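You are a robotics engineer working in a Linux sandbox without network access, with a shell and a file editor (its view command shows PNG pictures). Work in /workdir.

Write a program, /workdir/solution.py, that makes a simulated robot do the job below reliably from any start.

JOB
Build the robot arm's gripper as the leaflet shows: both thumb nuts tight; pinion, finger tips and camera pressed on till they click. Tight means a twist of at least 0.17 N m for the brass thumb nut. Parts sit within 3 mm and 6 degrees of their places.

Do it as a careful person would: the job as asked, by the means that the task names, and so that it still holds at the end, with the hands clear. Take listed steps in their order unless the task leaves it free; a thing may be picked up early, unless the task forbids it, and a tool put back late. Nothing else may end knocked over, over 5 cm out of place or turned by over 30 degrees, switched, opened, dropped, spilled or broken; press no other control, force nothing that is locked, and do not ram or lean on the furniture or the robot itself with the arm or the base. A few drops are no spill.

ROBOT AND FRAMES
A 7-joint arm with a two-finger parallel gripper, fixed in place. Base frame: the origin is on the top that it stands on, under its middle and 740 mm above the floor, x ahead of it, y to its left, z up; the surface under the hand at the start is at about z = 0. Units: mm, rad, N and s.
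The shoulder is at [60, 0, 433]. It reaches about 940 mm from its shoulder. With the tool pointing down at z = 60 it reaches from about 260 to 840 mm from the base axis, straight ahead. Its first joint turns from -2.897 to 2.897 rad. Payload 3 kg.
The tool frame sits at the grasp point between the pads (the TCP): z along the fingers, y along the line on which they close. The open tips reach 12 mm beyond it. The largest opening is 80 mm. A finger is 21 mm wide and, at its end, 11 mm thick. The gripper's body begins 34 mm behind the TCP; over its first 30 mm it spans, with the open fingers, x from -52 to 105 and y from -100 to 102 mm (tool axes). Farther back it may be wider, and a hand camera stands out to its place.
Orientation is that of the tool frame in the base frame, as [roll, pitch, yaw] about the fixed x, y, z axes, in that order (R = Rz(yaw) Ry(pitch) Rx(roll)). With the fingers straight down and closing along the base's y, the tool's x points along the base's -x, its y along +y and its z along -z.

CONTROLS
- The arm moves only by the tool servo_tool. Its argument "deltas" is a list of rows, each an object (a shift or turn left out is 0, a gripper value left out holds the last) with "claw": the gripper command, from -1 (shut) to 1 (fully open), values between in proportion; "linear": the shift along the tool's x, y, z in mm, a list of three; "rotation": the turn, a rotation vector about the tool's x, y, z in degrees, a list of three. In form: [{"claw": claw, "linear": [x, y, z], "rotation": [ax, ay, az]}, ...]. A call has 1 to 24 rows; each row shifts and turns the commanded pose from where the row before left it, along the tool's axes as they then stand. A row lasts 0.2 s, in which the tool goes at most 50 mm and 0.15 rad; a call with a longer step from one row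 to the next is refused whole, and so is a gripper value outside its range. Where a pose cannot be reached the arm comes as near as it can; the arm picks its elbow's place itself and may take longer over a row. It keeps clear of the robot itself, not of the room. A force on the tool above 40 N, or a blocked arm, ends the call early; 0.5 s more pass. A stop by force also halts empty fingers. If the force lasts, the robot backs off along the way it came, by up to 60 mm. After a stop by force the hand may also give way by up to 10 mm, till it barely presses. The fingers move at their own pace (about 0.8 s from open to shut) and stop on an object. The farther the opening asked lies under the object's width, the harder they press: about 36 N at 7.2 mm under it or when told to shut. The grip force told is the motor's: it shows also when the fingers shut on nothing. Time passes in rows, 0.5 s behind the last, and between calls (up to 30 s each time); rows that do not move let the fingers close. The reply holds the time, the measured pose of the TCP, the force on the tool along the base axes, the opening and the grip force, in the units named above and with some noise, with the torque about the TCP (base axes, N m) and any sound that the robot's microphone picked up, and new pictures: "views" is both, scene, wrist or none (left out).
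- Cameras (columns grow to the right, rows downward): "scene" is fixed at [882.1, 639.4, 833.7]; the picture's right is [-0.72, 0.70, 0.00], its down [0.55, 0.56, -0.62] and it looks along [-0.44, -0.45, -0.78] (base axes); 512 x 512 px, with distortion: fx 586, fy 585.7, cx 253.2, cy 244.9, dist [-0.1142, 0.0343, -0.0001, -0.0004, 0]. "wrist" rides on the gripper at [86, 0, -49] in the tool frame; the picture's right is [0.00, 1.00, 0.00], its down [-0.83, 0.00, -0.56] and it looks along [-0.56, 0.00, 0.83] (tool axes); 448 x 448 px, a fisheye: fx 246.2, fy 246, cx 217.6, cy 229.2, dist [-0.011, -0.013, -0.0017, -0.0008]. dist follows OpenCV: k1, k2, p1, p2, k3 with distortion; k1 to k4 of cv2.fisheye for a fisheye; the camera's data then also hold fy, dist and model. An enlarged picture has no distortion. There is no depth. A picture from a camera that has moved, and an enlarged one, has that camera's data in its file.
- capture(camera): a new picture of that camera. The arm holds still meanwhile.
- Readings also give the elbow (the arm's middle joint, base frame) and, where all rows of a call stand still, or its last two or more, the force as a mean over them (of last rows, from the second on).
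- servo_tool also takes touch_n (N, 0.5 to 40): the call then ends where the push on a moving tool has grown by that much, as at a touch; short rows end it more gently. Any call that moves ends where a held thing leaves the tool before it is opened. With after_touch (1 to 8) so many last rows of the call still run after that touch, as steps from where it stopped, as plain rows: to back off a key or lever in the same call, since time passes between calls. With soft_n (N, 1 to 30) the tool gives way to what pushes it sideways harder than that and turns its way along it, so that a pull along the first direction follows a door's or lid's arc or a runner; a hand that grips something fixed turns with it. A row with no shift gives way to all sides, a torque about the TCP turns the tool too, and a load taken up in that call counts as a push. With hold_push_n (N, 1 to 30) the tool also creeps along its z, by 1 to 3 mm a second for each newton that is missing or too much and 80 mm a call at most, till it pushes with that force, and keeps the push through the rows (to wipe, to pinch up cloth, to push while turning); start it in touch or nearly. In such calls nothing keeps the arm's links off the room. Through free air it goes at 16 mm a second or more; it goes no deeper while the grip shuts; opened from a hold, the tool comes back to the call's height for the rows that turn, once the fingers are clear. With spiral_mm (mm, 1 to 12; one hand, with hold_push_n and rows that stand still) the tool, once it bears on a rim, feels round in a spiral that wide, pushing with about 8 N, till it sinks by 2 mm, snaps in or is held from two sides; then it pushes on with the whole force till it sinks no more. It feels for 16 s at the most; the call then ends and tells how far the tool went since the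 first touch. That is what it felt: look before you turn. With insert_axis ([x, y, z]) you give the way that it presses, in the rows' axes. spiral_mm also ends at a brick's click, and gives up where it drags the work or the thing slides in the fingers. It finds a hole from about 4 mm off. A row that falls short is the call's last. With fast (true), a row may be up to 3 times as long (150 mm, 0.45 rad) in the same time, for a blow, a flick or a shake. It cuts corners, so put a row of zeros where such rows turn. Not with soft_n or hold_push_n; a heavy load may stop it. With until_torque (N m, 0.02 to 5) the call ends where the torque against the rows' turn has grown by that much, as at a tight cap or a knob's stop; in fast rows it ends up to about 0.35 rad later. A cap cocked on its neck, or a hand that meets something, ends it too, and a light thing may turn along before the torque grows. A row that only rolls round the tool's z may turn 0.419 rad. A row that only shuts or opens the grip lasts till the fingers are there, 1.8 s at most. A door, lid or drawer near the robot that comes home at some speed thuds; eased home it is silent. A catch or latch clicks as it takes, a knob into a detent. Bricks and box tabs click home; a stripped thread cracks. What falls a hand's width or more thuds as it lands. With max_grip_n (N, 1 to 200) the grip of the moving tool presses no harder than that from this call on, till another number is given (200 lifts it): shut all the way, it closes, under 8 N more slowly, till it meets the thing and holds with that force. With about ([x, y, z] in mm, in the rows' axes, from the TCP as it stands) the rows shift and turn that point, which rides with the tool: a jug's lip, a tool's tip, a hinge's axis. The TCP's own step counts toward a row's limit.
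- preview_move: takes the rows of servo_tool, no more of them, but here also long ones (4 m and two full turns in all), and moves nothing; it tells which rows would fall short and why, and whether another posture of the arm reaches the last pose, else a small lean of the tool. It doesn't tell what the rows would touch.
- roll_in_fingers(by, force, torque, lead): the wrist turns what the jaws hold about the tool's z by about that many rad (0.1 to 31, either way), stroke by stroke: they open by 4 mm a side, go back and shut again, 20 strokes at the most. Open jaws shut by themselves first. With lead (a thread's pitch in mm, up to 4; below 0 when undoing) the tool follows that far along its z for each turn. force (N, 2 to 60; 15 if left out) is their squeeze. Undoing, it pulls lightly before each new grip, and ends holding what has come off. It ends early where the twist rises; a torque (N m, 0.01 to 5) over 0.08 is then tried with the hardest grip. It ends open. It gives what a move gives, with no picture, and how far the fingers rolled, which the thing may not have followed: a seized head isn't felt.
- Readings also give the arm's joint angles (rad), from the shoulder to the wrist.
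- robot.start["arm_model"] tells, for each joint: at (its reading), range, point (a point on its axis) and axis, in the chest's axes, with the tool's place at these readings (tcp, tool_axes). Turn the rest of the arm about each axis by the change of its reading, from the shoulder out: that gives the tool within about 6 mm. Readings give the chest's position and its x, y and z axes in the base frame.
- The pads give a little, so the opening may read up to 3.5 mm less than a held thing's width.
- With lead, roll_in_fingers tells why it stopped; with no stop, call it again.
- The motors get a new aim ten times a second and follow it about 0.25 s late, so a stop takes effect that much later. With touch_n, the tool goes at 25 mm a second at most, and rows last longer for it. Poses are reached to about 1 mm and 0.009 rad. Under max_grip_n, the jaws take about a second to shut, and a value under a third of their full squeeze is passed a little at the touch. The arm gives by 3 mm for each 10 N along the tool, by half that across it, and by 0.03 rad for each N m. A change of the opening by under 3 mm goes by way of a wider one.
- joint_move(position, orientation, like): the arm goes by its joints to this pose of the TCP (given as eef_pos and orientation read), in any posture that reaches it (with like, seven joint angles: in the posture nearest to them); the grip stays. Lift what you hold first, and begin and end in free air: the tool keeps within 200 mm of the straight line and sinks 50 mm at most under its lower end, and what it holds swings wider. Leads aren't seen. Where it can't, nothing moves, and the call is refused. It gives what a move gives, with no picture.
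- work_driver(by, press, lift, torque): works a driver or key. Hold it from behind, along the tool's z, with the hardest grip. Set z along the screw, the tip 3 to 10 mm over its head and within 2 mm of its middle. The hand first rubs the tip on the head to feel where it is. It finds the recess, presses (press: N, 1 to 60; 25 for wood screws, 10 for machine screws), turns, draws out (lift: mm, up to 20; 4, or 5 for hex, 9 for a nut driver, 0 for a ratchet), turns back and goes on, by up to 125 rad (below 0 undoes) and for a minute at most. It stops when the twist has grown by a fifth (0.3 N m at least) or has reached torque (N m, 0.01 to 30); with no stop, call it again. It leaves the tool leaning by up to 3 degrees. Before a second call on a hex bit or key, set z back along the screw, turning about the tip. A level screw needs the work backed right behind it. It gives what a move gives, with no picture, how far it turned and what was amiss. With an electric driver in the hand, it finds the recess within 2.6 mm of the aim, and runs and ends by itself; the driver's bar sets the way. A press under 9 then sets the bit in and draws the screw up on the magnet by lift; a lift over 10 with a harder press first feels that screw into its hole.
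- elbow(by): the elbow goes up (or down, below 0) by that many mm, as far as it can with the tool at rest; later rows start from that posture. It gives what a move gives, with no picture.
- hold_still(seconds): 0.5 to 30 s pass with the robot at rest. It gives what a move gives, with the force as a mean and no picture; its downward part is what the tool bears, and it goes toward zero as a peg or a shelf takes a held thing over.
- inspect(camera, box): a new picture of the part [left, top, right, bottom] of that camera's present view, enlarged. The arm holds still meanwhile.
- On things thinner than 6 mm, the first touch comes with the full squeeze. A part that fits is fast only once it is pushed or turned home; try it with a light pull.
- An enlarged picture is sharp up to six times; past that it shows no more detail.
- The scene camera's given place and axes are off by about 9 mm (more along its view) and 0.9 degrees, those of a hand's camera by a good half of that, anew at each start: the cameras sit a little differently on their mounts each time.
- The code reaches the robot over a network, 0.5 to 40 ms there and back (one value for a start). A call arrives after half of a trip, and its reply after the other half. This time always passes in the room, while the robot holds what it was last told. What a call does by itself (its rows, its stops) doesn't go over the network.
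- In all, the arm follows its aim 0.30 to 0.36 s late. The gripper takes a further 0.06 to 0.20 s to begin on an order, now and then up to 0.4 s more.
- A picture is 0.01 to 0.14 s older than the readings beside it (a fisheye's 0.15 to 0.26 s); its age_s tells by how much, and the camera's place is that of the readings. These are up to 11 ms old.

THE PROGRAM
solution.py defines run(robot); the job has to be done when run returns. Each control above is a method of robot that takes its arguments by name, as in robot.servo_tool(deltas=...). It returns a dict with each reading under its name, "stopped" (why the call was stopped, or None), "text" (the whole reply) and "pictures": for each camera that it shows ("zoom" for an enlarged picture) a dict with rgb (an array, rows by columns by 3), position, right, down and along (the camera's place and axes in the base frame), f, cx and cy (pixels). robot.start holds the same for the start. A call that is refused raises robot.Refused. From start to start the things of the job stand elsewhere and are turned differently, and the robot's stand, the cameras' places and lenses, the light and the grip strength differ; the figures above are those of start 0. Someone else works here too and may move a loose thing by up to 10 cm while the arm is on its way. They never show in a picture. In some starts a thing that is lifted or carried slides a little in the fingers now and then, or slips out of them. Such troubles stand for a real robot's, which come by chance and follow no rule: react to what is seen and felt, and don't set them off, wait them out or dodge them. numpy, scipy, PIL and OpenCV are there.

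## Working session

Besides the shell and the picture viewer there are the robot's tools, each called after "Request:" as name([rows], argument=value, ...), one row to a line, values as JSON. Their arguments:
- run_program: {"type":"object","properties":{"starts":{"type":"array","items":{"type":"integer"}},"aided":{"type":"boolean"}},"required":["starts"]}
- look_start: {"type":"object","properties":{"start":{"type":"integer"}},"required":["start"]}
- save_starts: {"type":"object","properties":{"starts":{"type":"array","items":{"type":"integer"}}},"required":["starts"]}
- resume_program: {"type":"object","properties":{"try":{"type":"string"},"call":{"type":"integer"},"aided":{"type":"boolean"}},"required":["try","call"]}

Start 0 reads:
time: 0.0
eef_pos: [480.3, 69.5, 343.5]
orientation: [3.141, 0.0, 3.141]
contact_force: [0.6, 0.4, 0.2]
moment: [-0.05, -0.02, 0.0]
grip_width: 80.1
grasp_force: 0.0
joint angles: [0.127, -0.239, 0.037, 2.583, 0.012, 0.798, 0.155]
elbow: [66.4, 2.0, 758.8]
chest position: [-0.1, 0.0, 433.1]
chest axes: [[1.0, -0.0002, 0.0], [0.0002, 1.0, 0.0], [0.0, 0.0, 1.0]]
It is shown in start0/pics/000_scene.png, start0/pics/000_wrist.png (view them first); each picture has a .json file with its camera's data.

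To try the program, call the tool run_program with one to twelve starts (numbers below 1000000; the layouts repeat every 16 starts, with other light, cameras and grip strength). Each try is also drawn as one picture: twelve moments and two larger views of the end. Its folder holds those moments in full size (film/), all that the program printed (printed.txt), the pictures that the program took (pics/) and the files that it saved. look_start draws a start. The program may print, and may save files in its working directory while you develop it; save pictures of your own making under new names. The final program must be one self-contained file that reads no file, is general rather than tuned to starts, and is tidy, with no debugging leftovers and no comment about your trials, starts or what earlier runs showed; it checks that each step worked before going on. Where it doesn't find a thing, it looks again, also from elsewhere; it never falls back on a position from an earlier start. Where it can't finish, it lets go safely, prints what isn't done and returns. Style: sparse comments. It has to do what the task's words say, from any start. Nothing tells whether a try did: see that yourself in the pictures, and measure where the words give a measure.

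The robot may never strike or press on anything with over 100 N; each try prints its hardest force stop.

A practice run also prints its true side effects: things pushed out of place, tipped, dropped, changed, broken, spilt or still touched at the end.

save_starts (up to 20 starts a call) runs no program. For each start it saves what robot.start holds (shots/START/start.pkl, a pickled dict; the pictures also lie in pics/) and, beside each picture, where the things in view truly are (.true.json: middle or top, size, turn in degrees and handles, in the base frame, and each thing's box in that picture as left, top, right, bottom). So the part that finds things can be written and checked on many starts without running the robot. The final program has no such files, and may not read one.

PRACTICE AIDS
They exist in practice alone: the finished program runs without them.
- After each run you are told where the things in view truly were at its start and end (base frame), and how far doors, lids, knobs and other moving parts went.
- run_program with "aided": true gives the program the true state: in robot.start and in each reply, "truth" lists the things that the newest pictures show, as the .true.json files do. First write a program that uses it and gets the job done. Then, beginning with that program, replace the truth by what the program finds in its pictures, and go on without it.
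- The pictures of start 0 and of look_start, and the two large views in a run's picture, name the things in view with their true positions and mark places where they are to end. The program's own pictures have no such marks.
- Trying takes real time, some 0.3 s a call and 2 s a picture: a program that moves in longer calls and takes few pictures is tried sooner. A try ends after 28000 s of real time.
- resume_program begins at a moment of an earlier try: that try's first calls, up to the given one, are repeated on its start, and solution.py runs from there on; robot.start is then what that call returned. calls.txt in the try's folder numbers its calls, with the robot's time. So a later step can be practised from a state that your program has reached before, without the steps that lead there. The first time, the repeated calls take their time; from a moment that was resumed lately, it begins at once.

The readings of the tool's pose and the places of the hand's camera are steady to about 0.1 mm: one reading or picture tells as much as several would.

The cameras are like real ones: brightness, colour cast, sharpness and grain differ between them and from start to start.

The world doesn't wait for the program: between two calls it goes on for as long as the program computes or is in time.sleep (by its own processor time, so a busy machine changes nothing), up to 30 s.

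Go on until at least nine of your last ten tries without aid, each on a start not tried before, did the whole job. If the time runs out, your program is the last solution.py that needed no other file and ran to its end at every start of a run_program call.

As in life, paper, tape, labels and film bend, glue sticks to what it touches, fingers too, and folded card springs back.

```bash
cd /workdir; ls -laR . | head -50; cat start0/pics/*.json
```

```text
.:
total 16
drwxr-xr-x  4 agent agent 4096 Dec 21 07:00 .
drwxr-xr-x 22 root  root  4096 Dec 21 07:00 ..
drwxr-xr-x  2 agent agent 4096 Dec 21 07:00 pics
drwxr-xr-x  3 agent agent 4096 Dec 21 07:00 start0

./pics:
total 8
drwxr-xr-x 2 agent agent 4096 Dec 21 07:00 .
drwxr-xr-x 4 agent agent 4096 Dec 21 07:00 ..

./start0:
total 12
drwxr-xr-x 3 agent agent 4096 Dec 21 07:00 .
drwxr-xr-x 4 agent agent 4096 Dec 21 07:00 ..
drwxr-xr-x 2 agent agent 4096 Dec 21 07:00 pics

./start0/pics:
total 616
drwxr-xr-x 2 agent agent   4096 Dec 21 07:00 .
drwxr-xr-x 3 agent agent   4096 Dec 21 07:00 ..
-rw-r--r-- 1 agent agent    275 Jan  1  1970 000_scene.json
-rw-r--r-- 1 agent agent 347368 Jan  1  1970 000_scene.png
-rw-r--r-- 1 agent agent    268 Jan  1  1970 000_wrist.json
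-rw-r--r-- 1 agent agent 265890 Jan  1  1970 000_wrist.png
{"position": [882.1, 639.4, 833.7], "right": [-0.7157, 0.6984, 0.0], "down": [0.5457, 0.5592, -0.6242], "along": [-0.4359, -0.4467, -0.7813], "f": 586.0, "cx": 253.2, "cy": 244.9, "fy": 585.7, "dist": [-0.1142, 0.0343, -0.0001, -0.0004, 0], "model": "radial", "age_s": 0.054}{"position": [394.7, 68.8, 392.1], "right": [0.0003, 1.0, 0.0005], "down": [0.8278, -0.0005, 0.5609], "along": [0.5609, 0.0004, -0.8278], "f": 246.2, "cx": 217.6, "cy": 229.2, "fy": 246.0, "dist": [-0.011, -0.013, -0.0017, -0.0008], "model": "fisheye", "age_s": 0.179}
```

View /workdir/start0/pics/000_scene.png

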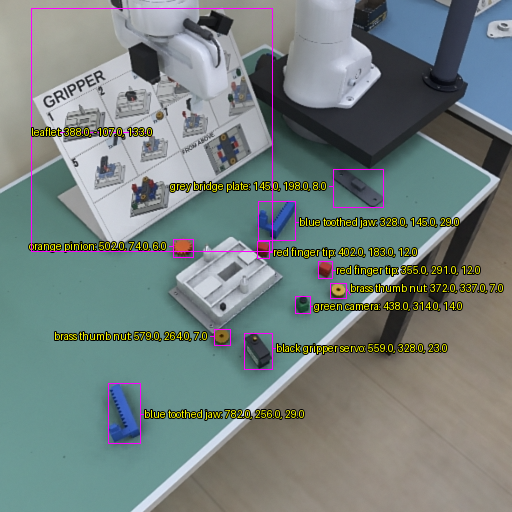

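View /workdir/start0/pics/000_wrist.png

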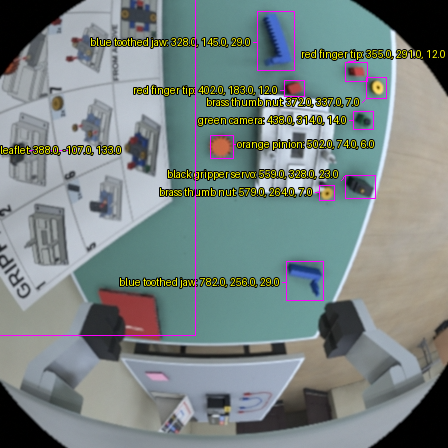

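Request:
save_starts(starts=[0,1,2,3,4,5,6,7,8,9,10,11,12,13,14,15])

```text
shots/0: start.pkl, pics/000_scene.true.json, pics/000_wrist.true.json
shots/1: start.pkl, pics/000_scene.true.json, pics/000_wrist.true.json
shots/2: start.pkl, pics/000_scene.true.json, pics/000_wrist.true.json
shots/3: start.pkl, pics/000_scene.true.json, pics/000_wrist.true.json
shots/4: start.pkl, pics/000_scene.true.json, pics/000_wrist.true.json
shots/5: start.pkl, pics/000_scene.true.json, pics/000_wrist.true.json
shots/6: start.pkl, pics/000_scene.true.json, pics/000_wrist.true.json
shots/7: start.pkl, pics/000_scene.true.json, pics/000_wrist.true.json
shots/8: start.pkl, pics/000_scene.true.json, pics/000_wrist.true.json
shots/9: start.pkl, pics/000_scene.true.json, pics/000_wrist.true.json
shots/10: start.pkl, pics/000_scene.true.json, pics/000_wrist.true.json
shots/11: start.pkl, pics/000_scene.true.json, pics/000_wrist.true.json
shots/12: start.pkl, pics/000_scene.true.json, pics/000_wrist.true.json
shots/13: start.pkl, pics/000_scene.true.json, pics/000_wrist.true.json
shots/14: start.pkl, pics/000_scene.true.json, pics/000_wrist.true.json
shots/15: start.pkl, pics/000_scene.true.json, pics/000_wrist.true.json
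```

```bash
cd /workdir; ls -R shots | head -30; nproc; free -g; python3 -c "import cv2,scipy,numpy;print(cv2.__version__,scipy.__version__,numpy.__version__)"; pip list 2>/dev/null | head -60
```

```text
shots:
0
1
10
11
12
13
14
15
2
3
4
5
6
7
8
9

shots/0:
pics
start.pkl

shots/0/pics:
000_scene.json
000_scene.png
000_scene.true.json
000_wrist.json
000_wrist.png
000_wrist.true.json

2
               total        used        free      shared  buff/cache   available
Mem:               3           0           3           0           0           3
Swap:              0           0           0
4.12.0 1.16.1 2.3.5
```

```bash
cd /workdir; cat shots/0/pics/000_scene.true.json; echo; python3 -c "
import pickle
d=pickle.load(open('shots/0/start.pkl','rb'))
for k,v in d.items():
    if k=='pictures':
        for c,p in v.items(): print(c,{a:(b if a!='rgb' else b.shape) for a,b in p.items()})
    else: print(k,v)
"
```

```text
{"time_s": 0.0, "things": [{"name": "black gripper servo", "centre": [559.0, 328.0, 23.0], "size": [54.0, 20.0, 46.0], "yaw": 78.0, "tilt": 0, "foot_top_z": [0.0, 47.0], "box": [244, 333, 272, 369]}, {"name": "blue toothed jaw", "centre": [782.0, 256.0, 29.0], "size": [81.0, 39.0, 57.0], "yaw": 73.0, "tilt": 0, "foot_top_z": [0.0, 57.0], "box": [108, 383, 140, 443]}, {"name": "blue toothed jaw", "centre": [328.0, 145.0, 29.0], "size": [81.0, 39.0, 57.0], "yaw": 17.0, "tilt": 0, "foot_top_z": [0.0, 57.0], "box": [258, 201, 295, 240]}, {"name": "grey bridge plate", "centre": [145.0, 198.0, 8.0], "size": [38.0, 114.0, 16.0], "yaw": -3.0, "tilt": 0, "foot_top_z": [0.0, 16.0], "box": [333, 169, 383, 207]}, {"name": "orange pinion", "centre": [502.0, 74.0, 6.0], "size": [36.0, 36.0, 11.0], "yaw": -92.0, "tilt": 0, "foot_top_z": [0.0, 11.0], "box": [173, 239,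 193, 257]}, {"name": "red finger tip", "centre": [355.0, 291.0, 12.0], "size": [15.0, 20.0, 23.0], "yaw": -165.0, "tilt": 0, "foot_top_z": [0.0, 23.0], "box": [318, 261, 332, 278]}, {"name": "red finger tip", "centre": [402.0, 183.0, 12.0], "size": [15.0, 20.0, 23.0], "yaw": 26.0, "tilt": 0, "foot_top_z": [0.0, 23.0], "box": [257, 241, 269, 258]}, {"name": "brass thumb nut", "centre": [579.0, 264.0, 7.0], "size": [25.0, 25.0, 14.0], "yaw": -120.0, "tilt": 0, "foot_top_z": [0.0, 14.0], "box": [214, 329, 230, 345]}, {"name": "brass thumb nut", "centre": [372.0, 337.0, 7.0], "size": [25.0, 25.0, 14.0], "yaw": 147.0, "tilt": 0, "foot_top_z": [0.0, 14.0], "box": [330, 283, 346, 298]}, {"name": "green camera", "centre": [438.0, 314.0, 14.0], "size": [18.0, 18.0, 28.0], "yaw": -22.0, "tilt": 0, "foot_top_z": [0.0, 28.0], "box": [295, 296, 310, 313]}, {"name": "leaflet", "centre": [388.0, -107.0, 133.0], "size": [420.0, 193.0, 265.0], "yaw": 180.0, "tilt": 0, "foot_top_z": [0.0, 265.0], "box": [31, 8, 272, 251]}]}
stopped None
text time: 0.0
eef_pos: [480.3, 69.5, 343.5]
orientation: [3.141, 0.0, 3.141]
contact_force: [0.6, 0.4, 0.2]
moment: [-0.05, -0.02, 0.0]
grip_width: 80.1
grasp_force: 0.0
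joint angles: [0.127, -0.239, 0.037, 2.583, 0.012, 0.798, 0.155]
elbow: [66.4, 2.0, 758.8]
chest position: [-0.1, 0.0, 433.1]
chest axes: [[1.0, -0.0002, 0.0], [0.0002, 1.0, 0.0], [0.0, 0.0, 1.0]]
time 0.0
eef_pos [480.3, 69.5, 343.5]
orientation [3.141, 0.0, 3.141]
contact_force [0.6, 0.4, 0.2]
moment [-0.05, -0.02, 0.0]
grip_width 80.1
grasp_force 0.0
joint angles [0.127, -0.239, 0.037, 2.583, 0.012, 0.798, 0.155]
elbow [66.4, 2.0, 758.8]
chest position [-0.1, 0.0, 433.1]
chest axes [[1.0, -0.0002, 0.0], [0.0002, 1.0, 0.0], [0.0, 0.0, 1.0]]
scene {'position': array([882.1, 639.4, 833.7]), 'right': array([-0.7157,  0.6984,  0.    ]), 'down': array([ 0.5457,  0.5592, -0.6242]), 'along': array([-0.4359, -0.4467, -0.7813]), 'f': 586.0, 'cx': 253.2, 'cy': 244.9, 'fy': 585.7, 'dist': array([-1.142e-01,  3.430e-02, -1.000e-04, -4.000e-04,  0.000e+00]), 'model': 'radial', 'age_s': 0.054, 'rgb': (512, 512, 3)}
wrist {'position': array([394.7,  68.8, 392.1]), 'right': array([3.e-04, 1.e+00, 5.e-04]), 'down': array([ 8.278e-01, -5.000e-04,  5.609e-01]), 'along': array([ 5.609e-01,  4.000e-04, -8.278e-01]), 'f': 246.2, 'cx': 217.6, 'cy': 229.2, 'fy': 246.0, 'dist': array([-0.011 , -0.013 , -0.0017, -0.0008]), 'model': 'fisheye', 'age_s': 0.179, 'rgb': (448, 448, 3)}
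arm_model {'at': [0.12706, -0.23911, 0.03718, 2.58256, 0.01239, 0.79796, 0.15481], 'range': [[-2.86234, 2.86234], [-1.72788, 1.72788], [-2.86234, 2.86234], [0.10472, 3.03687], [-2.86234, 2.86234], [-0.57596, 3.12414], [-3.64774, 2.07694]], 'point': [[60.0, 0.0, 0.0], [60.0, 0.0, 0.0], [-14.2, -9.5, 307.0], [64.8, 3.7, 326.6], [393.2, 55.9, 117.5], [393.2, 55.9, 117.5], [480.2, 69.5, 10.5]], 'axis': [[0.0, 0.0, 1.0], [-0.1268, 0.9919, 0.0], [-0.2349, -0.03, 0.9715], [-0.1625, 0.9867, -0.0088], [0.7074, 0.1103, -0.6982], [-0.154, 0.9881, 0.0], [0.0, 0.0, -1.0]], 'slides': [False, False, False, False, False, False, False], 'tcp': [480.2, 69.5, -89.5], 'tool_axes': [[-1.0, 0.0002, 0.0], [0.0002, 1.0, 0.0], [0.0, 0.0, -1.0]]}
```

```bash
cd /workdir; mkdir -p tmp; python3 -c "
from PIL import Image
for name in ('scene','wrist'):
  for h in (0,1):
    W=Image.new('RGB',(512*4,512*2))
    for i in range(8):
        W.paste(Image.open(f'shots/{i+8*h}/pics/000_{name}.png'),(512*(i%4),512*(i//4)))
    W.save(f'tmp/m_{name}{h}.png')
"
```

```text
(no output)
```

View /workdir/tmp/m_scene0.png

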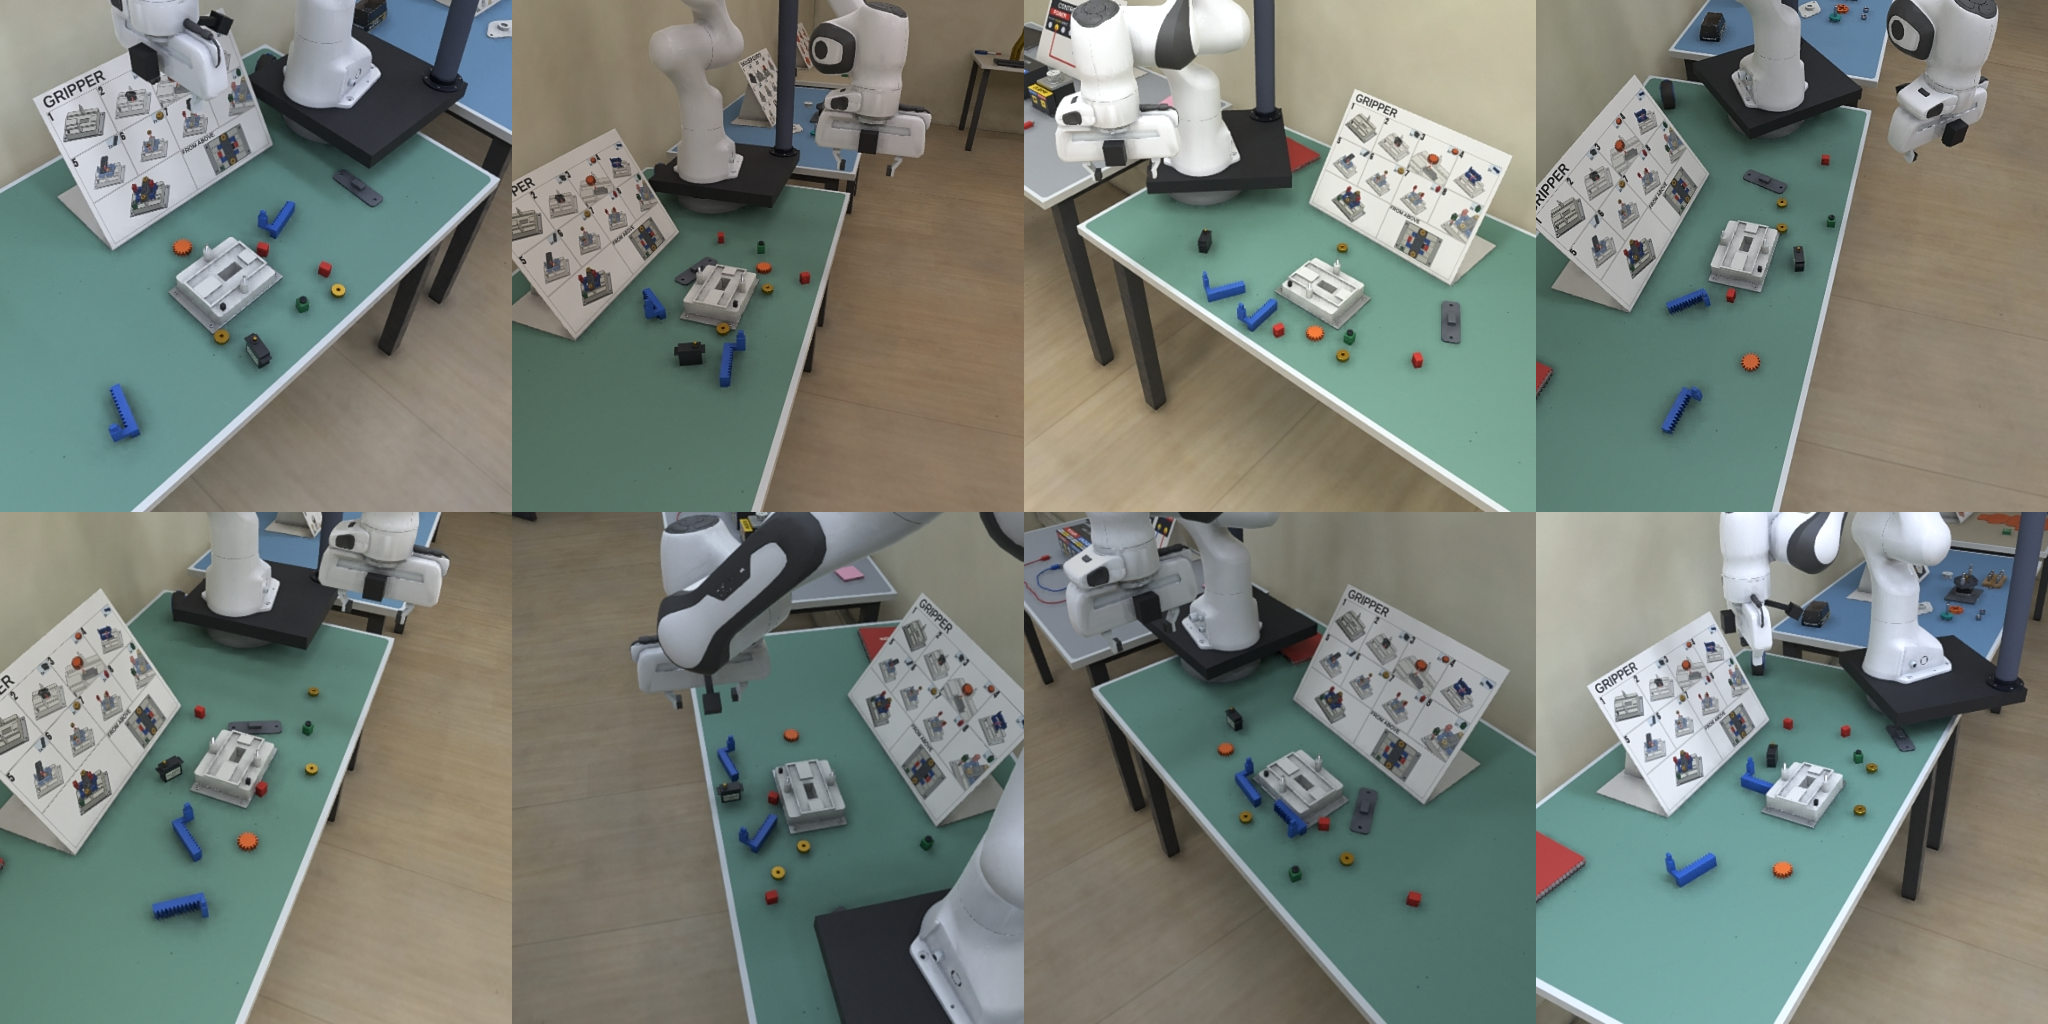

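View /workdir/tmp/m_scene1.png

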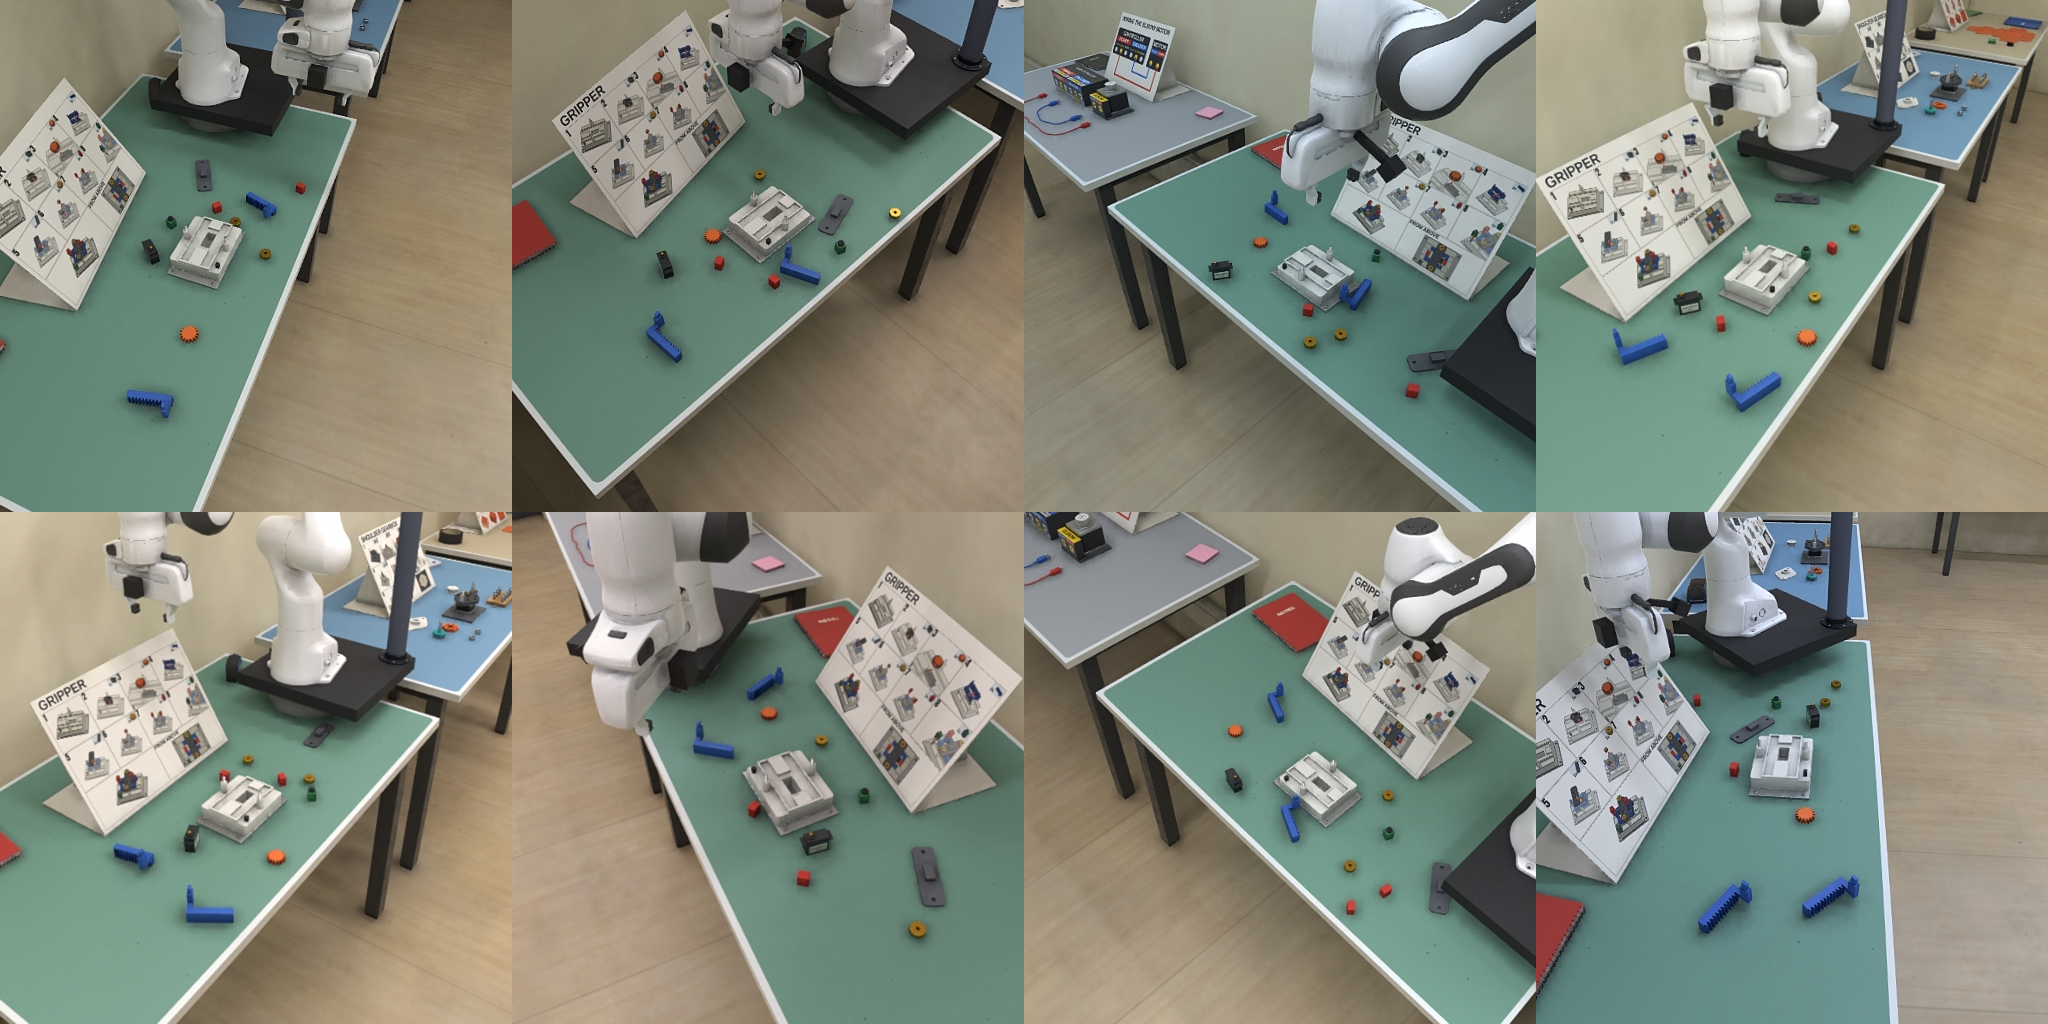

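View /workdir/tmp/m_wrist0.png

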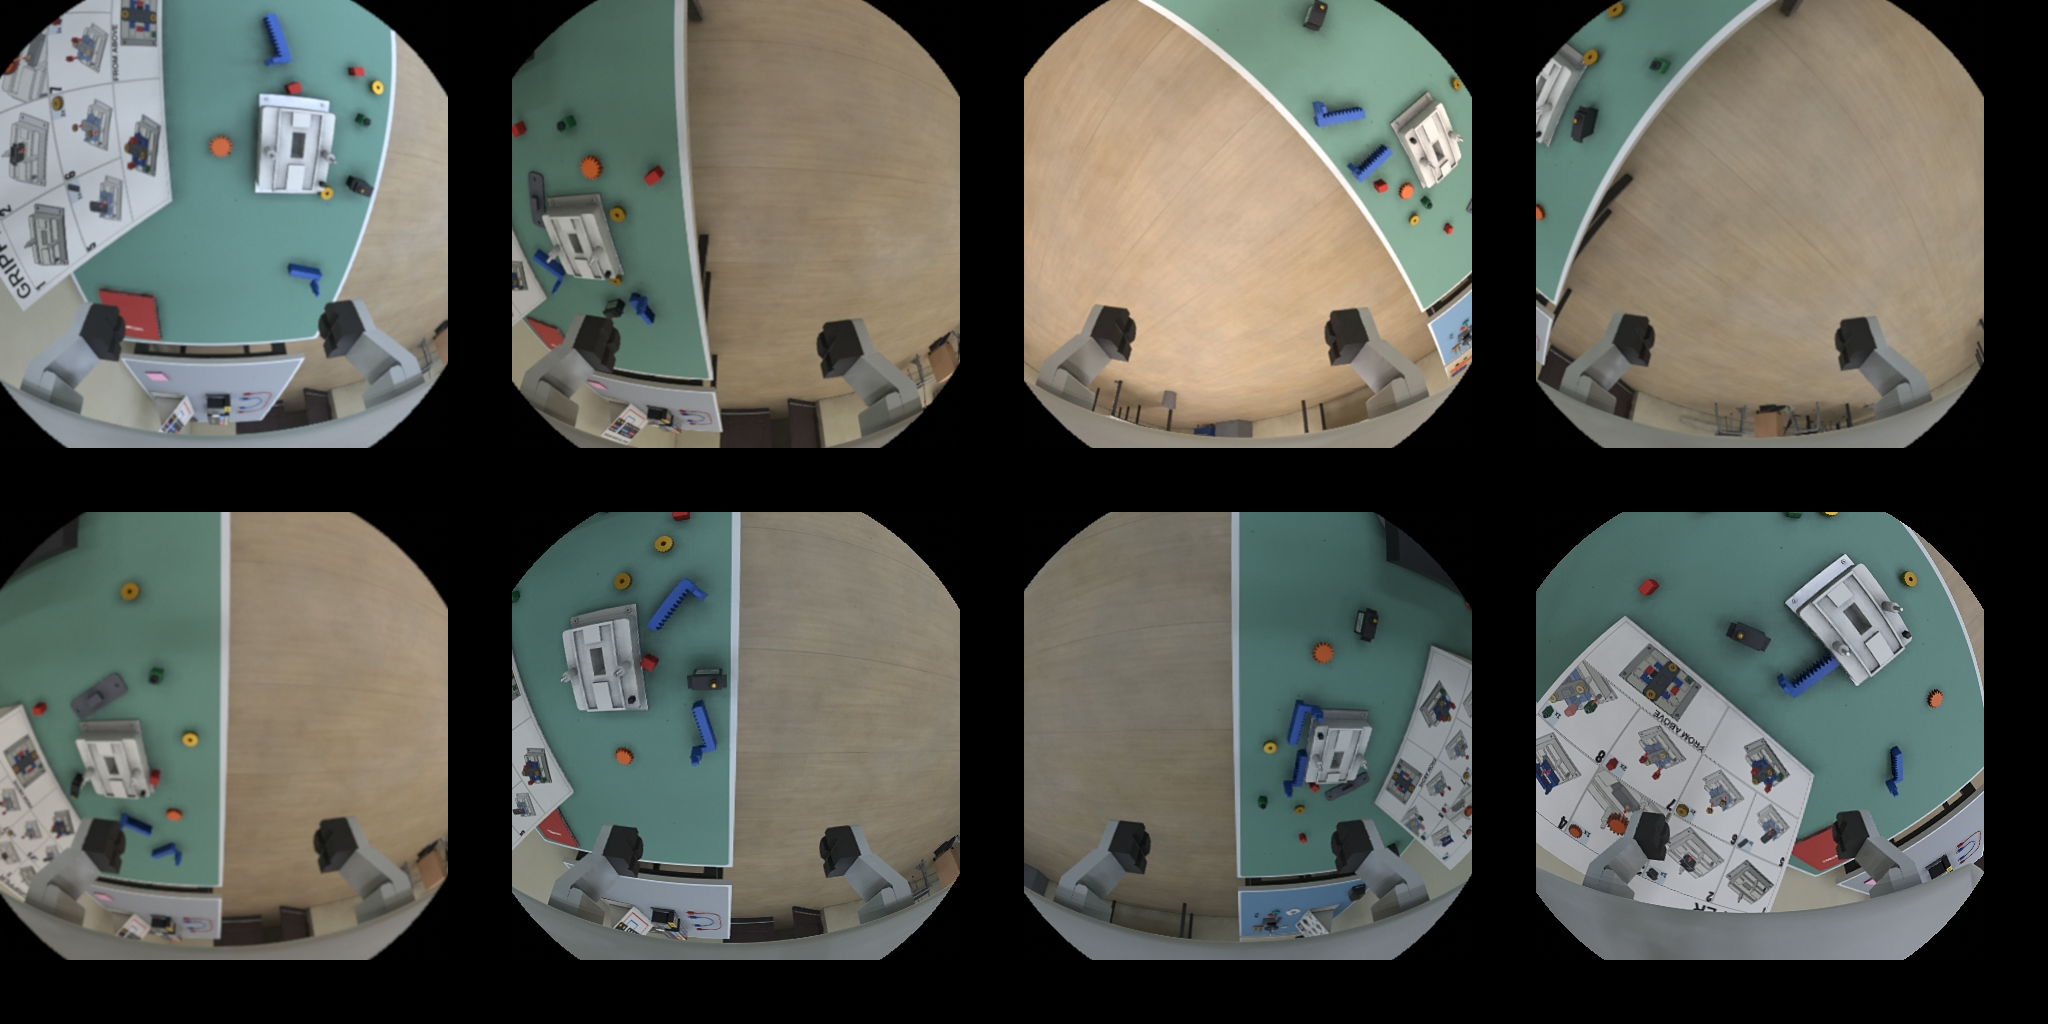

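```bash
cd /workdir; python3 -c "
import json,pickle
for s in range(16):
    d=pickle.load(open(f'shots/{s}/start.pkl','rb'))
    T={}
    for c in ('scene','wrist'):
        for t in json.load(open(f'shots/{s}/pics/000_{c}.true.json'))['things']:
            T[(t['name'],tuple(t['centre']))]=t
    print(s,d['eef_pos'],d['orientation'],'sh',d['arm_model']['point'][0],d['chest position'],d['chest axes'][0], 'scene',d['pictures']['scene']['position'])
    print('   ',' | '.join(f\"{t['name'].split()[-1]} {int(t['centre'][0])},{int(t['centre'][1])},{int(t['foot_top_z'][0])} y{int(t['yaw'])}\" for t in T.values()))
    if s<3: print([ (t['name'],t['size']) for t in T.values()])
"
```

```text
0 [480.3, 69.5, 343.5] [3.141, 0.0, 3.141] sh [60.0, 0.0, 0.0] [-0.1, 0.0, 433.1] [1.0, -0.0002, 0.0] scene [882.1 639.4 833.7]
    servo 559,328,0 y78 | jaw 782,256,0 y73 | jaw 328,145,0 y17 | plate 145,198,0 y-3 | pinion 502,74,0 y-92 | tip 355,291,0 y-165 | tip 402,183,0 y26 | nut 579,264,0 y-120 | nut 372,337,0 y147 | camera 438,314,0 y-22 | leaflet 388,-107,0 y180
[('black gripper servo', [54.0, 20.0, 46.0]), ('blue toothed jaw', [81.0, 39.0, 57.0]), ('blue toothed jaw', [81.0, 39.0, 57.0]), ('grey bridge plate', [38.0, 114.0, 16.0]), ('orange pinion', [36.0, 36.0, 11.0]), ('red finger tip', [15.0, 20.0, 23.0]), ('red finger tip', [15.0, 20.0, 23.0]), ('brass thumb nut', [25.0, 25.0, 14.0]), ('brass thumb nut', [25.0, 25.0, 14.0]), ('green camera', [18.0, 18.0, 28.0]), ('leaflet', [420.0, 193.0, 265.0])]
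1 [303.1, 440.5, 272.2] [3.142, 0.0, 3.141] sh [60.0, 0.0, 0.0] [-0.1, -0.1, 432.9] [1.0, 0.0, 0.0] scene [1125.5  462.2  600.9]
    servo 629,198,0 y-66 | jaw 624,276,0 y-165 | jaw 525,61,0 y50 | plate 372,101,0 y71 | pinion 322,245,0 y-60 | tip 235,109,0 y112 | tip 340,344,0 y-149 | nut 544,228,-1 y107 | nut 399,275,0 y-107 | camera 250,218,0 y18
[('black gripper servo', [54.0, 20.0, 46.0]), ('blue toothed jaw', [81.0, 39.0, 57.0]), ('blue toothed jaw', [81.0, 39.0, 57.0]), ('grey bridge plate', [38.0, 114.0, 16.0]), ('orange pinion', [36.0, 36.0, 11.0]), ('red finger tip', [15.0, 20.0, 23.0]), ('red finger tip', [15.0, 20.0, 23.0]), ('brass thumb nut', [25.0, 25.0, 14.0]), ('brass thumb nut', [25.0, 25.0, 14.0]), ('green camera', [18.0, 18.0, 28.0])]
2 [473.7, -105.3, 343.9] [-3.141, 0.0, -3.142] sh [60.0, 0.0, 0.0] [-0.1, -0.1, 433.1] [1.0, 0.0, 0.0] scene [1393.3   95.5  939. ]
    servo 275,6,0 y-16 | jaw 424,48,0 y-73 | jaw 501,116,0 y-42 | plate 548,506,0 y74 | pinion 561,226,0 y172 | tip 552,155,0 y26 | tip 649,411,0 y97 | nut 625,272,0 y-178 | nut 310,318,0 y-21 | camera 581,291,0 y-131
[('black gripper servo', [54.0, 20.0, 46.0]), ('blue toothed jaw', [81.0, 39.0, 57.0]), ('blue toothed jaw', [81.0, 39.0, 57.0]), ('grey bridge plate', [38.0, 114.0, 16.0]), ('orange pinion', [36.0, 36.0, 11.0]), ('red finger tip', [15.0, 20.0, 23.0]), ('red finger tip', [15.0, 20.0, 23.0]), ('brass thumb nut', [25.0, 25.0, 14.0]), ('brass thumb nut', [25.0, 25.0, 14.0]), ('green camera', [18.0, 18.0, 28.0])]
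3 [555.9, 39.9, 281.0] [-3.142, 0.0, -3.141] sh [60.0, 0.0, 0.0] [-0.0, -0.1, 432.9] [1.0, 0.0, 0.0] scene [1000.1 -550.1  865.8]
    servo 493,-200,0 y-26 | jaw 673,-553,0 y127 | jaw 476,-452,0 y86 | plate 237,-139,0 y120 | pinion 645,-401,0 y-179 | tip 497,-366,0 y46 | tip 255,31,0 y-39 | nut 394,-184,-2 y153 | nut 327,-143,0 y84 | camera 435,-74,0 y-35
4 [308.2, 374.5, 294.0] [3.142, 0.0, 3.141] sh [60.0, 0.0, 0.0] [-0.0, 0.2, 433.0] [1.0, -0.0002, 0.0] scene [1113.7  468.1  726.5]
    servo 561,79,0 y151 | jaw 683,189,0 y-125 | jaw 818,237,0 y128 | plate 374,180,0 y-155 | pinion 651,279,0 y168 | tip 535,258,0 y-105 | tip 382,54,0 y173 | nut 450,330,0 y128 | nut 217,261,0 y-107 | camera 342,287,0 y76
5 [453.9, 327.9, 299.5] [3.141, 0.0, -3.141] sh [60.0, 0.0, 0.0] [-0.1, 0.0, 432.9] [1.0, -0.0002, 0.0] scene [-189.1  358.2  843.5]
    servo 480,297,0 y-89 | jaw 381,258,0 y139 | jaw 564,278,0 y14 | plate 144,135,0 y-63 | pinion 628,133,0 y75 | tip 237,263,0 y4 | tip 454,212,0 y-34 | nut 329,181,0 y13 | nut 283,241,0 y122 | camera 288,-53,0 y113
6 [309.7, -327.2, 340.0] [3.141, 0.0, -3.141] sh [60.0, 0.0, 0.0] [0.1, -0.0, 433.0] [1.0, 0.0004, 0.0] scene [ 976.2 -574.9  732.7]
    servo 253,-129,0 y-5 | jaw 442,-215,0 y173 | jaw 548,-218,0 y0 | plate 618,-75,0 y34 | pinion 312,-194,0 y-170 | tip 599,-165,0 y135 | tip 811,-152,0 y-55 | nut 682,-184,0 y-40 | nut 495,-271,0 y-92 | camera 648,-277,0 y-105
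7 [458.7, 166.9, 284.1] [-3.142, 0.0, -3.142] sh [60.0, 0.0, 0.0] [0.1, 0.1, 433.1] [1.0, 0.0, 0.0] scene [ 731.7 1291.   802.1]
    servo 422,164,0 y65 | jaw 470,246,0 y-49 | jaw 659,449,0 y25 | plate 108,169,0 y-6 | pinion 505,504,0 y14 | tip 225,111,0 y-78 | tip 343,32,0 y-142 | nut 227,270,0 y-46 | nut 310,397,0 y-28 | camera 240,223,0 y86 | leaflet 594,68,0 y-135
8 [243.1, 345.0, 285.3] [3.141, 0.0, -3.142] sh [60.0, 0.0, 0.0] [-0.0, 0.1, 433.1] [1.0, -0.0002, 0.0] scene [1100.8  523.3  857.6]
    servo 553,80,0 y-129 | jaw 339,249,0 y72 | jaw 860,235,0 y104 | plate 275,79,0 y118 | pinion 700,240,0 y-180 | tip 375,159,0 y48 | tip 243,324,0 y162 | nut 465,313,0 y29 | nut 401,216,0 y6 | camera 455,79,0 y-21
9 [478.1, 82.9, 312.0] [-3.142, 0.0, 3.142] sh [60.0, 0.0, 0.0] [-0.1, 0.0, 433.0] [1.0, -0.0002, 0.0] scene [1097.3  735.5 1060.7]
    servo 728,74,0 y68 | jaw 534,269,0 y-67 | jaw 830,207,0 y-86 | plate 375,219,0 y-73 | pinion 606,79,0 y164 | tip 597,252,0 y180 | tip 645,143,0 y-64 | nut 417,26,0 y20 | nut 287,310,0 y165 | camera 440,287,0 y-112 | leaflet 543,-173,0 y-167
10 [384.2, 248.9, 355.0] [3.141, 0.0, -3.141] sh [60.0, 0.0, 0.0] [-0.0, 0.0, 433.0] [1.0, -0.0002, 0.0] scene [ -1.  729.3 729. ]
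    servo 656,285,0 y-122 | jaw 405,114,0 y103 | jaw 733,24,0 y-4 | plate 183,137,0 y-37 | pinion 679,143,0 y177 | tip 176,234,0 y119 | tip 441,226,0 y-59 | nut 381,284,0 y41 | nut 352,226,0 y-136 | camera 447,-17,0 y-62
11 [470.1, 120.3, 317.3] [3.142, 0.0, 3.141] sh [60.0, 0.0, 0.0] [-0.1, -0.1, 432.9] [1.0, 0.0, 0.0] scene [1139.2  626.5  664.9]
    servo 645,110,0 y141 | jaw 739,322,0 y-18 | jaw 767,104,0 y-28 | plate 185,82,0 y-156 | pinion 596,340,0 y-16 | tip 340,260,0 y160 | tip 652,191,0 y-48 | nut 242,269,0 y152 | nut 498,303,0 y77 | camera 387,220,0 y8 | leaflet 527,-66,0 y-180
12 [460.9, -105.7, 377.1] [-3.141, 0.0, -3.141] sh [60.0, 0.0, 0.0] [-0.1, -0.1, 433.1] [1.0, -0.0002, 0.0] scene [1328.7  764.2  843.3]
    servo 640,121,0 y-155 | jaw 747,57,0 y104 | jaw 758,261,0 y-56 | plate 153,122,0 y-85 | pinion 579,278,0 y165 | tip 370,154,0 y142 | tip 432,42,0 y-172 | nut 332,201,0 y-17 | nut 347,45,0 y-63 | camera 380,237,0 y-140 | leaflet 515,-139,0 y-179
13 [265.5, -476.2, 308.6] [3.141, 0.0, -3.142] sh [60.0, 0.0, 0.0] [-0.2, 0.1, 432.9] [1.0, -0.0002, 0.0] scene [ 589.9 -952.5  763.5]
    servo 477,-414,0 y38 | jaw 220,-247,0 y-174 | jaw 252,-40,0 y70 | plate 668,-409,0 y19 | pinion 286,-112,0 y-63 | tip 352,-377,0 y-16 | tip 477,-485,0 y-82 | nut 416,-161,0 y143 | nut 666,-516,0 y144 | camera 530,-281,0 y-156
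14 [484.8, 17.7, 315.3] [3.142, 0.0, -3.142] sh [60.0, 0.0, 0.0] [0.0, -0.0, 433.3] [1.0, -0.0002, 0.0] scene [ -45.1  833.9 1161.2]
    servo 636,317,0 y-13 | jaw 735,84,0 y-24 | jaw 467,290,0 y-26 | plate 158,179,0 y-145 | pinion 753,214,0 y113 | tip 251,347,0 y43 | tip 228,270,0 y170 | nut 379,90,0 y125 | nut 316,280,0 y146 | camera 313,164,0 y159 | leaflet 563,-111,0 y174
15 [456.9, 320.3, 271.8] [3.141, 0.0, -3.142] sh [60.0, 0.0, 0.0] [-0.2, -0.1, 433.0] [1.0, 0.0, 0.0] scene [ 714.5 1035.8  666.4]
    servo 100,371,0 y63 | jaw 402,749,0 y179 | jaw 536,660,0 y-165 | plate 221,303,0 y-83 | pinion 307,581,0 y71 | tip 337,399,0 y131 | tip 261,131,0 y-31 | nut -48,295,0 y63 | nut 29,337,0 y-124 | camera 123,267,0 y-8 | leaflet 529,298,0 y-144
```

```bash
cd /workdir; mkdir -p dev; cat > dev/base.py <<'EOF'
import numpy as np, cv2, pickle, json
from scipy.spatial.transform import Rotation as Rot

def pose(r):
    return np.array(r['eef_pos'], float), Rot.from_euler('xyz', r['orientation']).as_matrix()

def down(yaw):
    # tool x along yaw
    c, s = np.cos(yaw), np.sin(yaw)
    return np.array([[c, s, 0], [s, -c, 0], [0, 0, -1.0]])

class Arm:
    def __init__(s, robot):
        s.r = robot; s.last = robot.start
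        s.p, s.R = pose(s.last)
    def go(s, p, R=None, step=45, **kw):
        p = np.array(p, float); R = s.R if R is None else R
        rv = Rot.from_matrix(s.R.T @ R).as_rotvec()
        n = int(max(1, np.ceil(np.linalg.norm(p - s.p) / step), np.ceil(np.linalg.norm(rv) / 0.14)))
        rows = []
        Rk = s.R
        for i in range(n):
            rows.append({'linear': (Rk.T @ (p - s.p) / n).tolist(), 'rotation': np.degrees(rv / n).tolist()})
            Rk = Rk @ Rot.from_rotvec(rv / n).as_matrix()
        for i in range(0, n, 24):
            s.last = s.r.servo_tool(deltas=rows[i:i + 24], **kw)
        s.p, s.R = p, R
        print('go', p.round(1), s.last['eef_pos'], s.last['orientation'], s.last['stopped'])
        return s.last
EOF
cat dev/base.py > solution.py; cat >> solution.py <<'EOF'

def run(robot):
    a = Arm(robot)
    # leaflet at 388,-107,133 facing +y
    for x in (520, 390, 270):
        a.go([x, 60, 260], down(np.pi/2))
        r = robot.capture(camera='wrist')
        r = robot.inspect(camera='wrist', box=[124, 20, 324, 220])
        r = robot.inspect(camera='wrist', box=[124, 150, 324, 350])
    print(r['text'])
    print({k: (v if k != 'rgb' else v.shape) for k, v in r['pictures']['zoom'].items()})
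    a.go([480, 200, 200], down(np.pi))
    r = robot.capture(camera='wrist')
    r = robot.inspect(camera='wrist', box=[124, 50, 324, 250])
    r = robot.inspect(camera='scene', box=[160, 220, 290, 350])
    r = robot.inspect(camera='scene', box=[30, 30, 280, 280])
    print(r['text'])
EOF
```

```text
(no output)
```

Request:
run_program(starts=[0], aided=true)

```text
start 0: the program ran to its end; ended at 12 s after 17 calls; force stops 0; side effects: none; picture: runs/002_start0/film.png
truly, at the start (base frame, mm): black gripper servo middle [559.0, 328.0, 23.0], turned 78.0 degrees; blue toothed jaw middle [782.0, 256.0, 29.0], turned 73.0 degrees; blue toothed jaw middle [328.0, 145.0, 29.0], turned 17.0 degrees; grey bridge plate middle [145.0, 198.0, 8.0], turned -3.0 degrees; orange pinion middle [502.0, 74.0, 6.0], turned -92.0 degrees; red finger tip middle [355.0, 291.0, 12.0], turned -165.0 degrees; red finger tip middle [402.0, 183.0, 12.0], turned 26.0 degrees; brass thumb nut middle [579.0, 264.0, 7.0], turned -120.0 degrees; brass thumb nut middle [372.0, 337.0, 7.0], turned 147.0 degrees; green camera middle [438.0, 314.0, 14.0], turned -22.0 degrees; leaflet middle [388.0, -107.0, 133.0], turned 180.0 degrees
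truly, at the end (base frame, mm): black gripper servo middle [559.0, 328.0, 23.0], turned 78.0 degrees; blue toothed jaw middle [782.0, 256.0, 29.0], turned 73.0 degrees; blue toothed jaw middle [328.0, 145.0, 29.0], turned 17.0 degrees; grey bridge plate middle [145.0, 198.0, 8.0], turned -3.0 degrees; orange pinion middle [502.0, 74.0, 6.0], turned -92.0 degrees; red finger tip middle [355.0, 291.0, 12.0], turned -165.0 degrees; red finger tip middle [402.0, 183.0, 12.0], turned 26.0 degrees; brass thumb nut middle [579.0, 264.0, 7.0], turned -120.0 degrees; brass thumb nut middle [372.0, 337.0, 7.0], turned 147.0 degrees; green camera middle [438.0, 314.0, 14.0], turned -22.0 degrees; leaflet middle [388.0, -107.0, 133.0], turned 180.0 degrees
go [520.  60. 260.] [520.8, 60.4, 259.0] [-3.142, 0.0, 1.567] None
go [390.  60. 260.] [390.5, 60.5, 258.3] [3.138, 0.0, 1.571] None
go [270.  60. 260.] [308.2, 60.7, 257.2] [3.141, 0.0, 1.571] None
1.91 times; it has an f, cx and cy of its own
{'position': array([308.4, 145.6, 305.5]), 'right': array([ 1.0e+00,  3.0e-04, -1.8e-03]), 'down': array([ 0.0012, -0.8273,  0.5616]), 'along': array([-0.0014, -0.5616, -0.8273]), 'f': 469.8, 'cx': 207.4, 'cy': 171.5, 'age_s': 0.158, 'rgb': (448, 448, 3)}
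go [480. 200. 200.] [516.7, 200.7, 199.6] [3.141, -0.005, 3.141] None
1.99 times; it has an f, cx and cy of its own
```

```bash
cd /workdir; ls -R runs/002_start0; cat runs/002_start0/calls.txt | cut -c1-300
```

```text
runs/002_start0:
calls.txt
film
film.png
pics
printed.txt
solution.py

runs/002_start0/film:
00_0s.png
01_0s.png
02_0s.png
03_9s.png
04_9s.png
05_9s.png
06_9s.png
07_9s.png
08_9s.png
09_12s.png
10_12s.png
11_12s.png

runs/002_start0/pics:
000_scene.json
000_scene.png
000_wrist.json
000_wrist.png
002_wrist.json
002_wrist.png
003_zoom.json
003_zoom.png
004_zoom.json
004_zoom.png
006_wrist.json
006_wrist.png
007_zoom.json
007_zoom.png
008_zoom.json
008_zoom.png
011_wrist.json
011_wrist.png
012_zoom.json
012_zoom.png
013_zoom.json
013_zoom.png
015_wrist.json
015_wrist.png
016_zoom.json
016_zoom.png
017_zoom.json
017_zoom.png
018_zoom.json
018_zoom.png
1 3.1 s servo_tool
2 3.1 s capture
3 3.1 s inspect
4 3.2 s inspect
5 4.4 s servo_tool
6 4.5 s capture
7 4.5 s inspect
8 4.5 s inspect
9 8.7 s servo_tool
10 8.7 s capture
11 8.8 s inspect
12 8.8 s inspect
13 11.9 s servo_tool
14 11.9 s capture
15 11.9 s inspect
16 11.9 s inspect
17 12.0 s inspect
```

```bash
cd /workdir; cat > dev/mont.py <<'EOF'
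import sys
from PIL import Image
out=sys.argv[1]; cols=int(sys.argv[2]); sz=int(sys.argv[3]); fs=sys.argv[4:]
from PIL import ImageDraw
W=Image.new('RGB',(sz*cols,sz*((len(fs)+cols-1)//cols)))
for i,f in enumerate(fs):
    im=Image.open(f).convert('RGB'); k=sz/max(im.size); im=im.resize((int(im.size[0]*k),int(im.size[1]*k)),Image.LANCZOS)
    ImageDraw.Draw(im).text((3,3),'/'.join(f.split('/')[-3:]),fill=(255,0,255))
    W.paste(im,(sz*(i%cols),sz*(i//cols)))
W.save(out)
EOF
P=runs/002_start0/pics; python3 dev/mont.py tmp/a.png 3 600 $P/002_wrist.png $P/004_zoom.png $P/008_zoom.png $P/016_zoom.png $P/017_zoom.png $P/018_zoom.png
```

```text
(no output)
```

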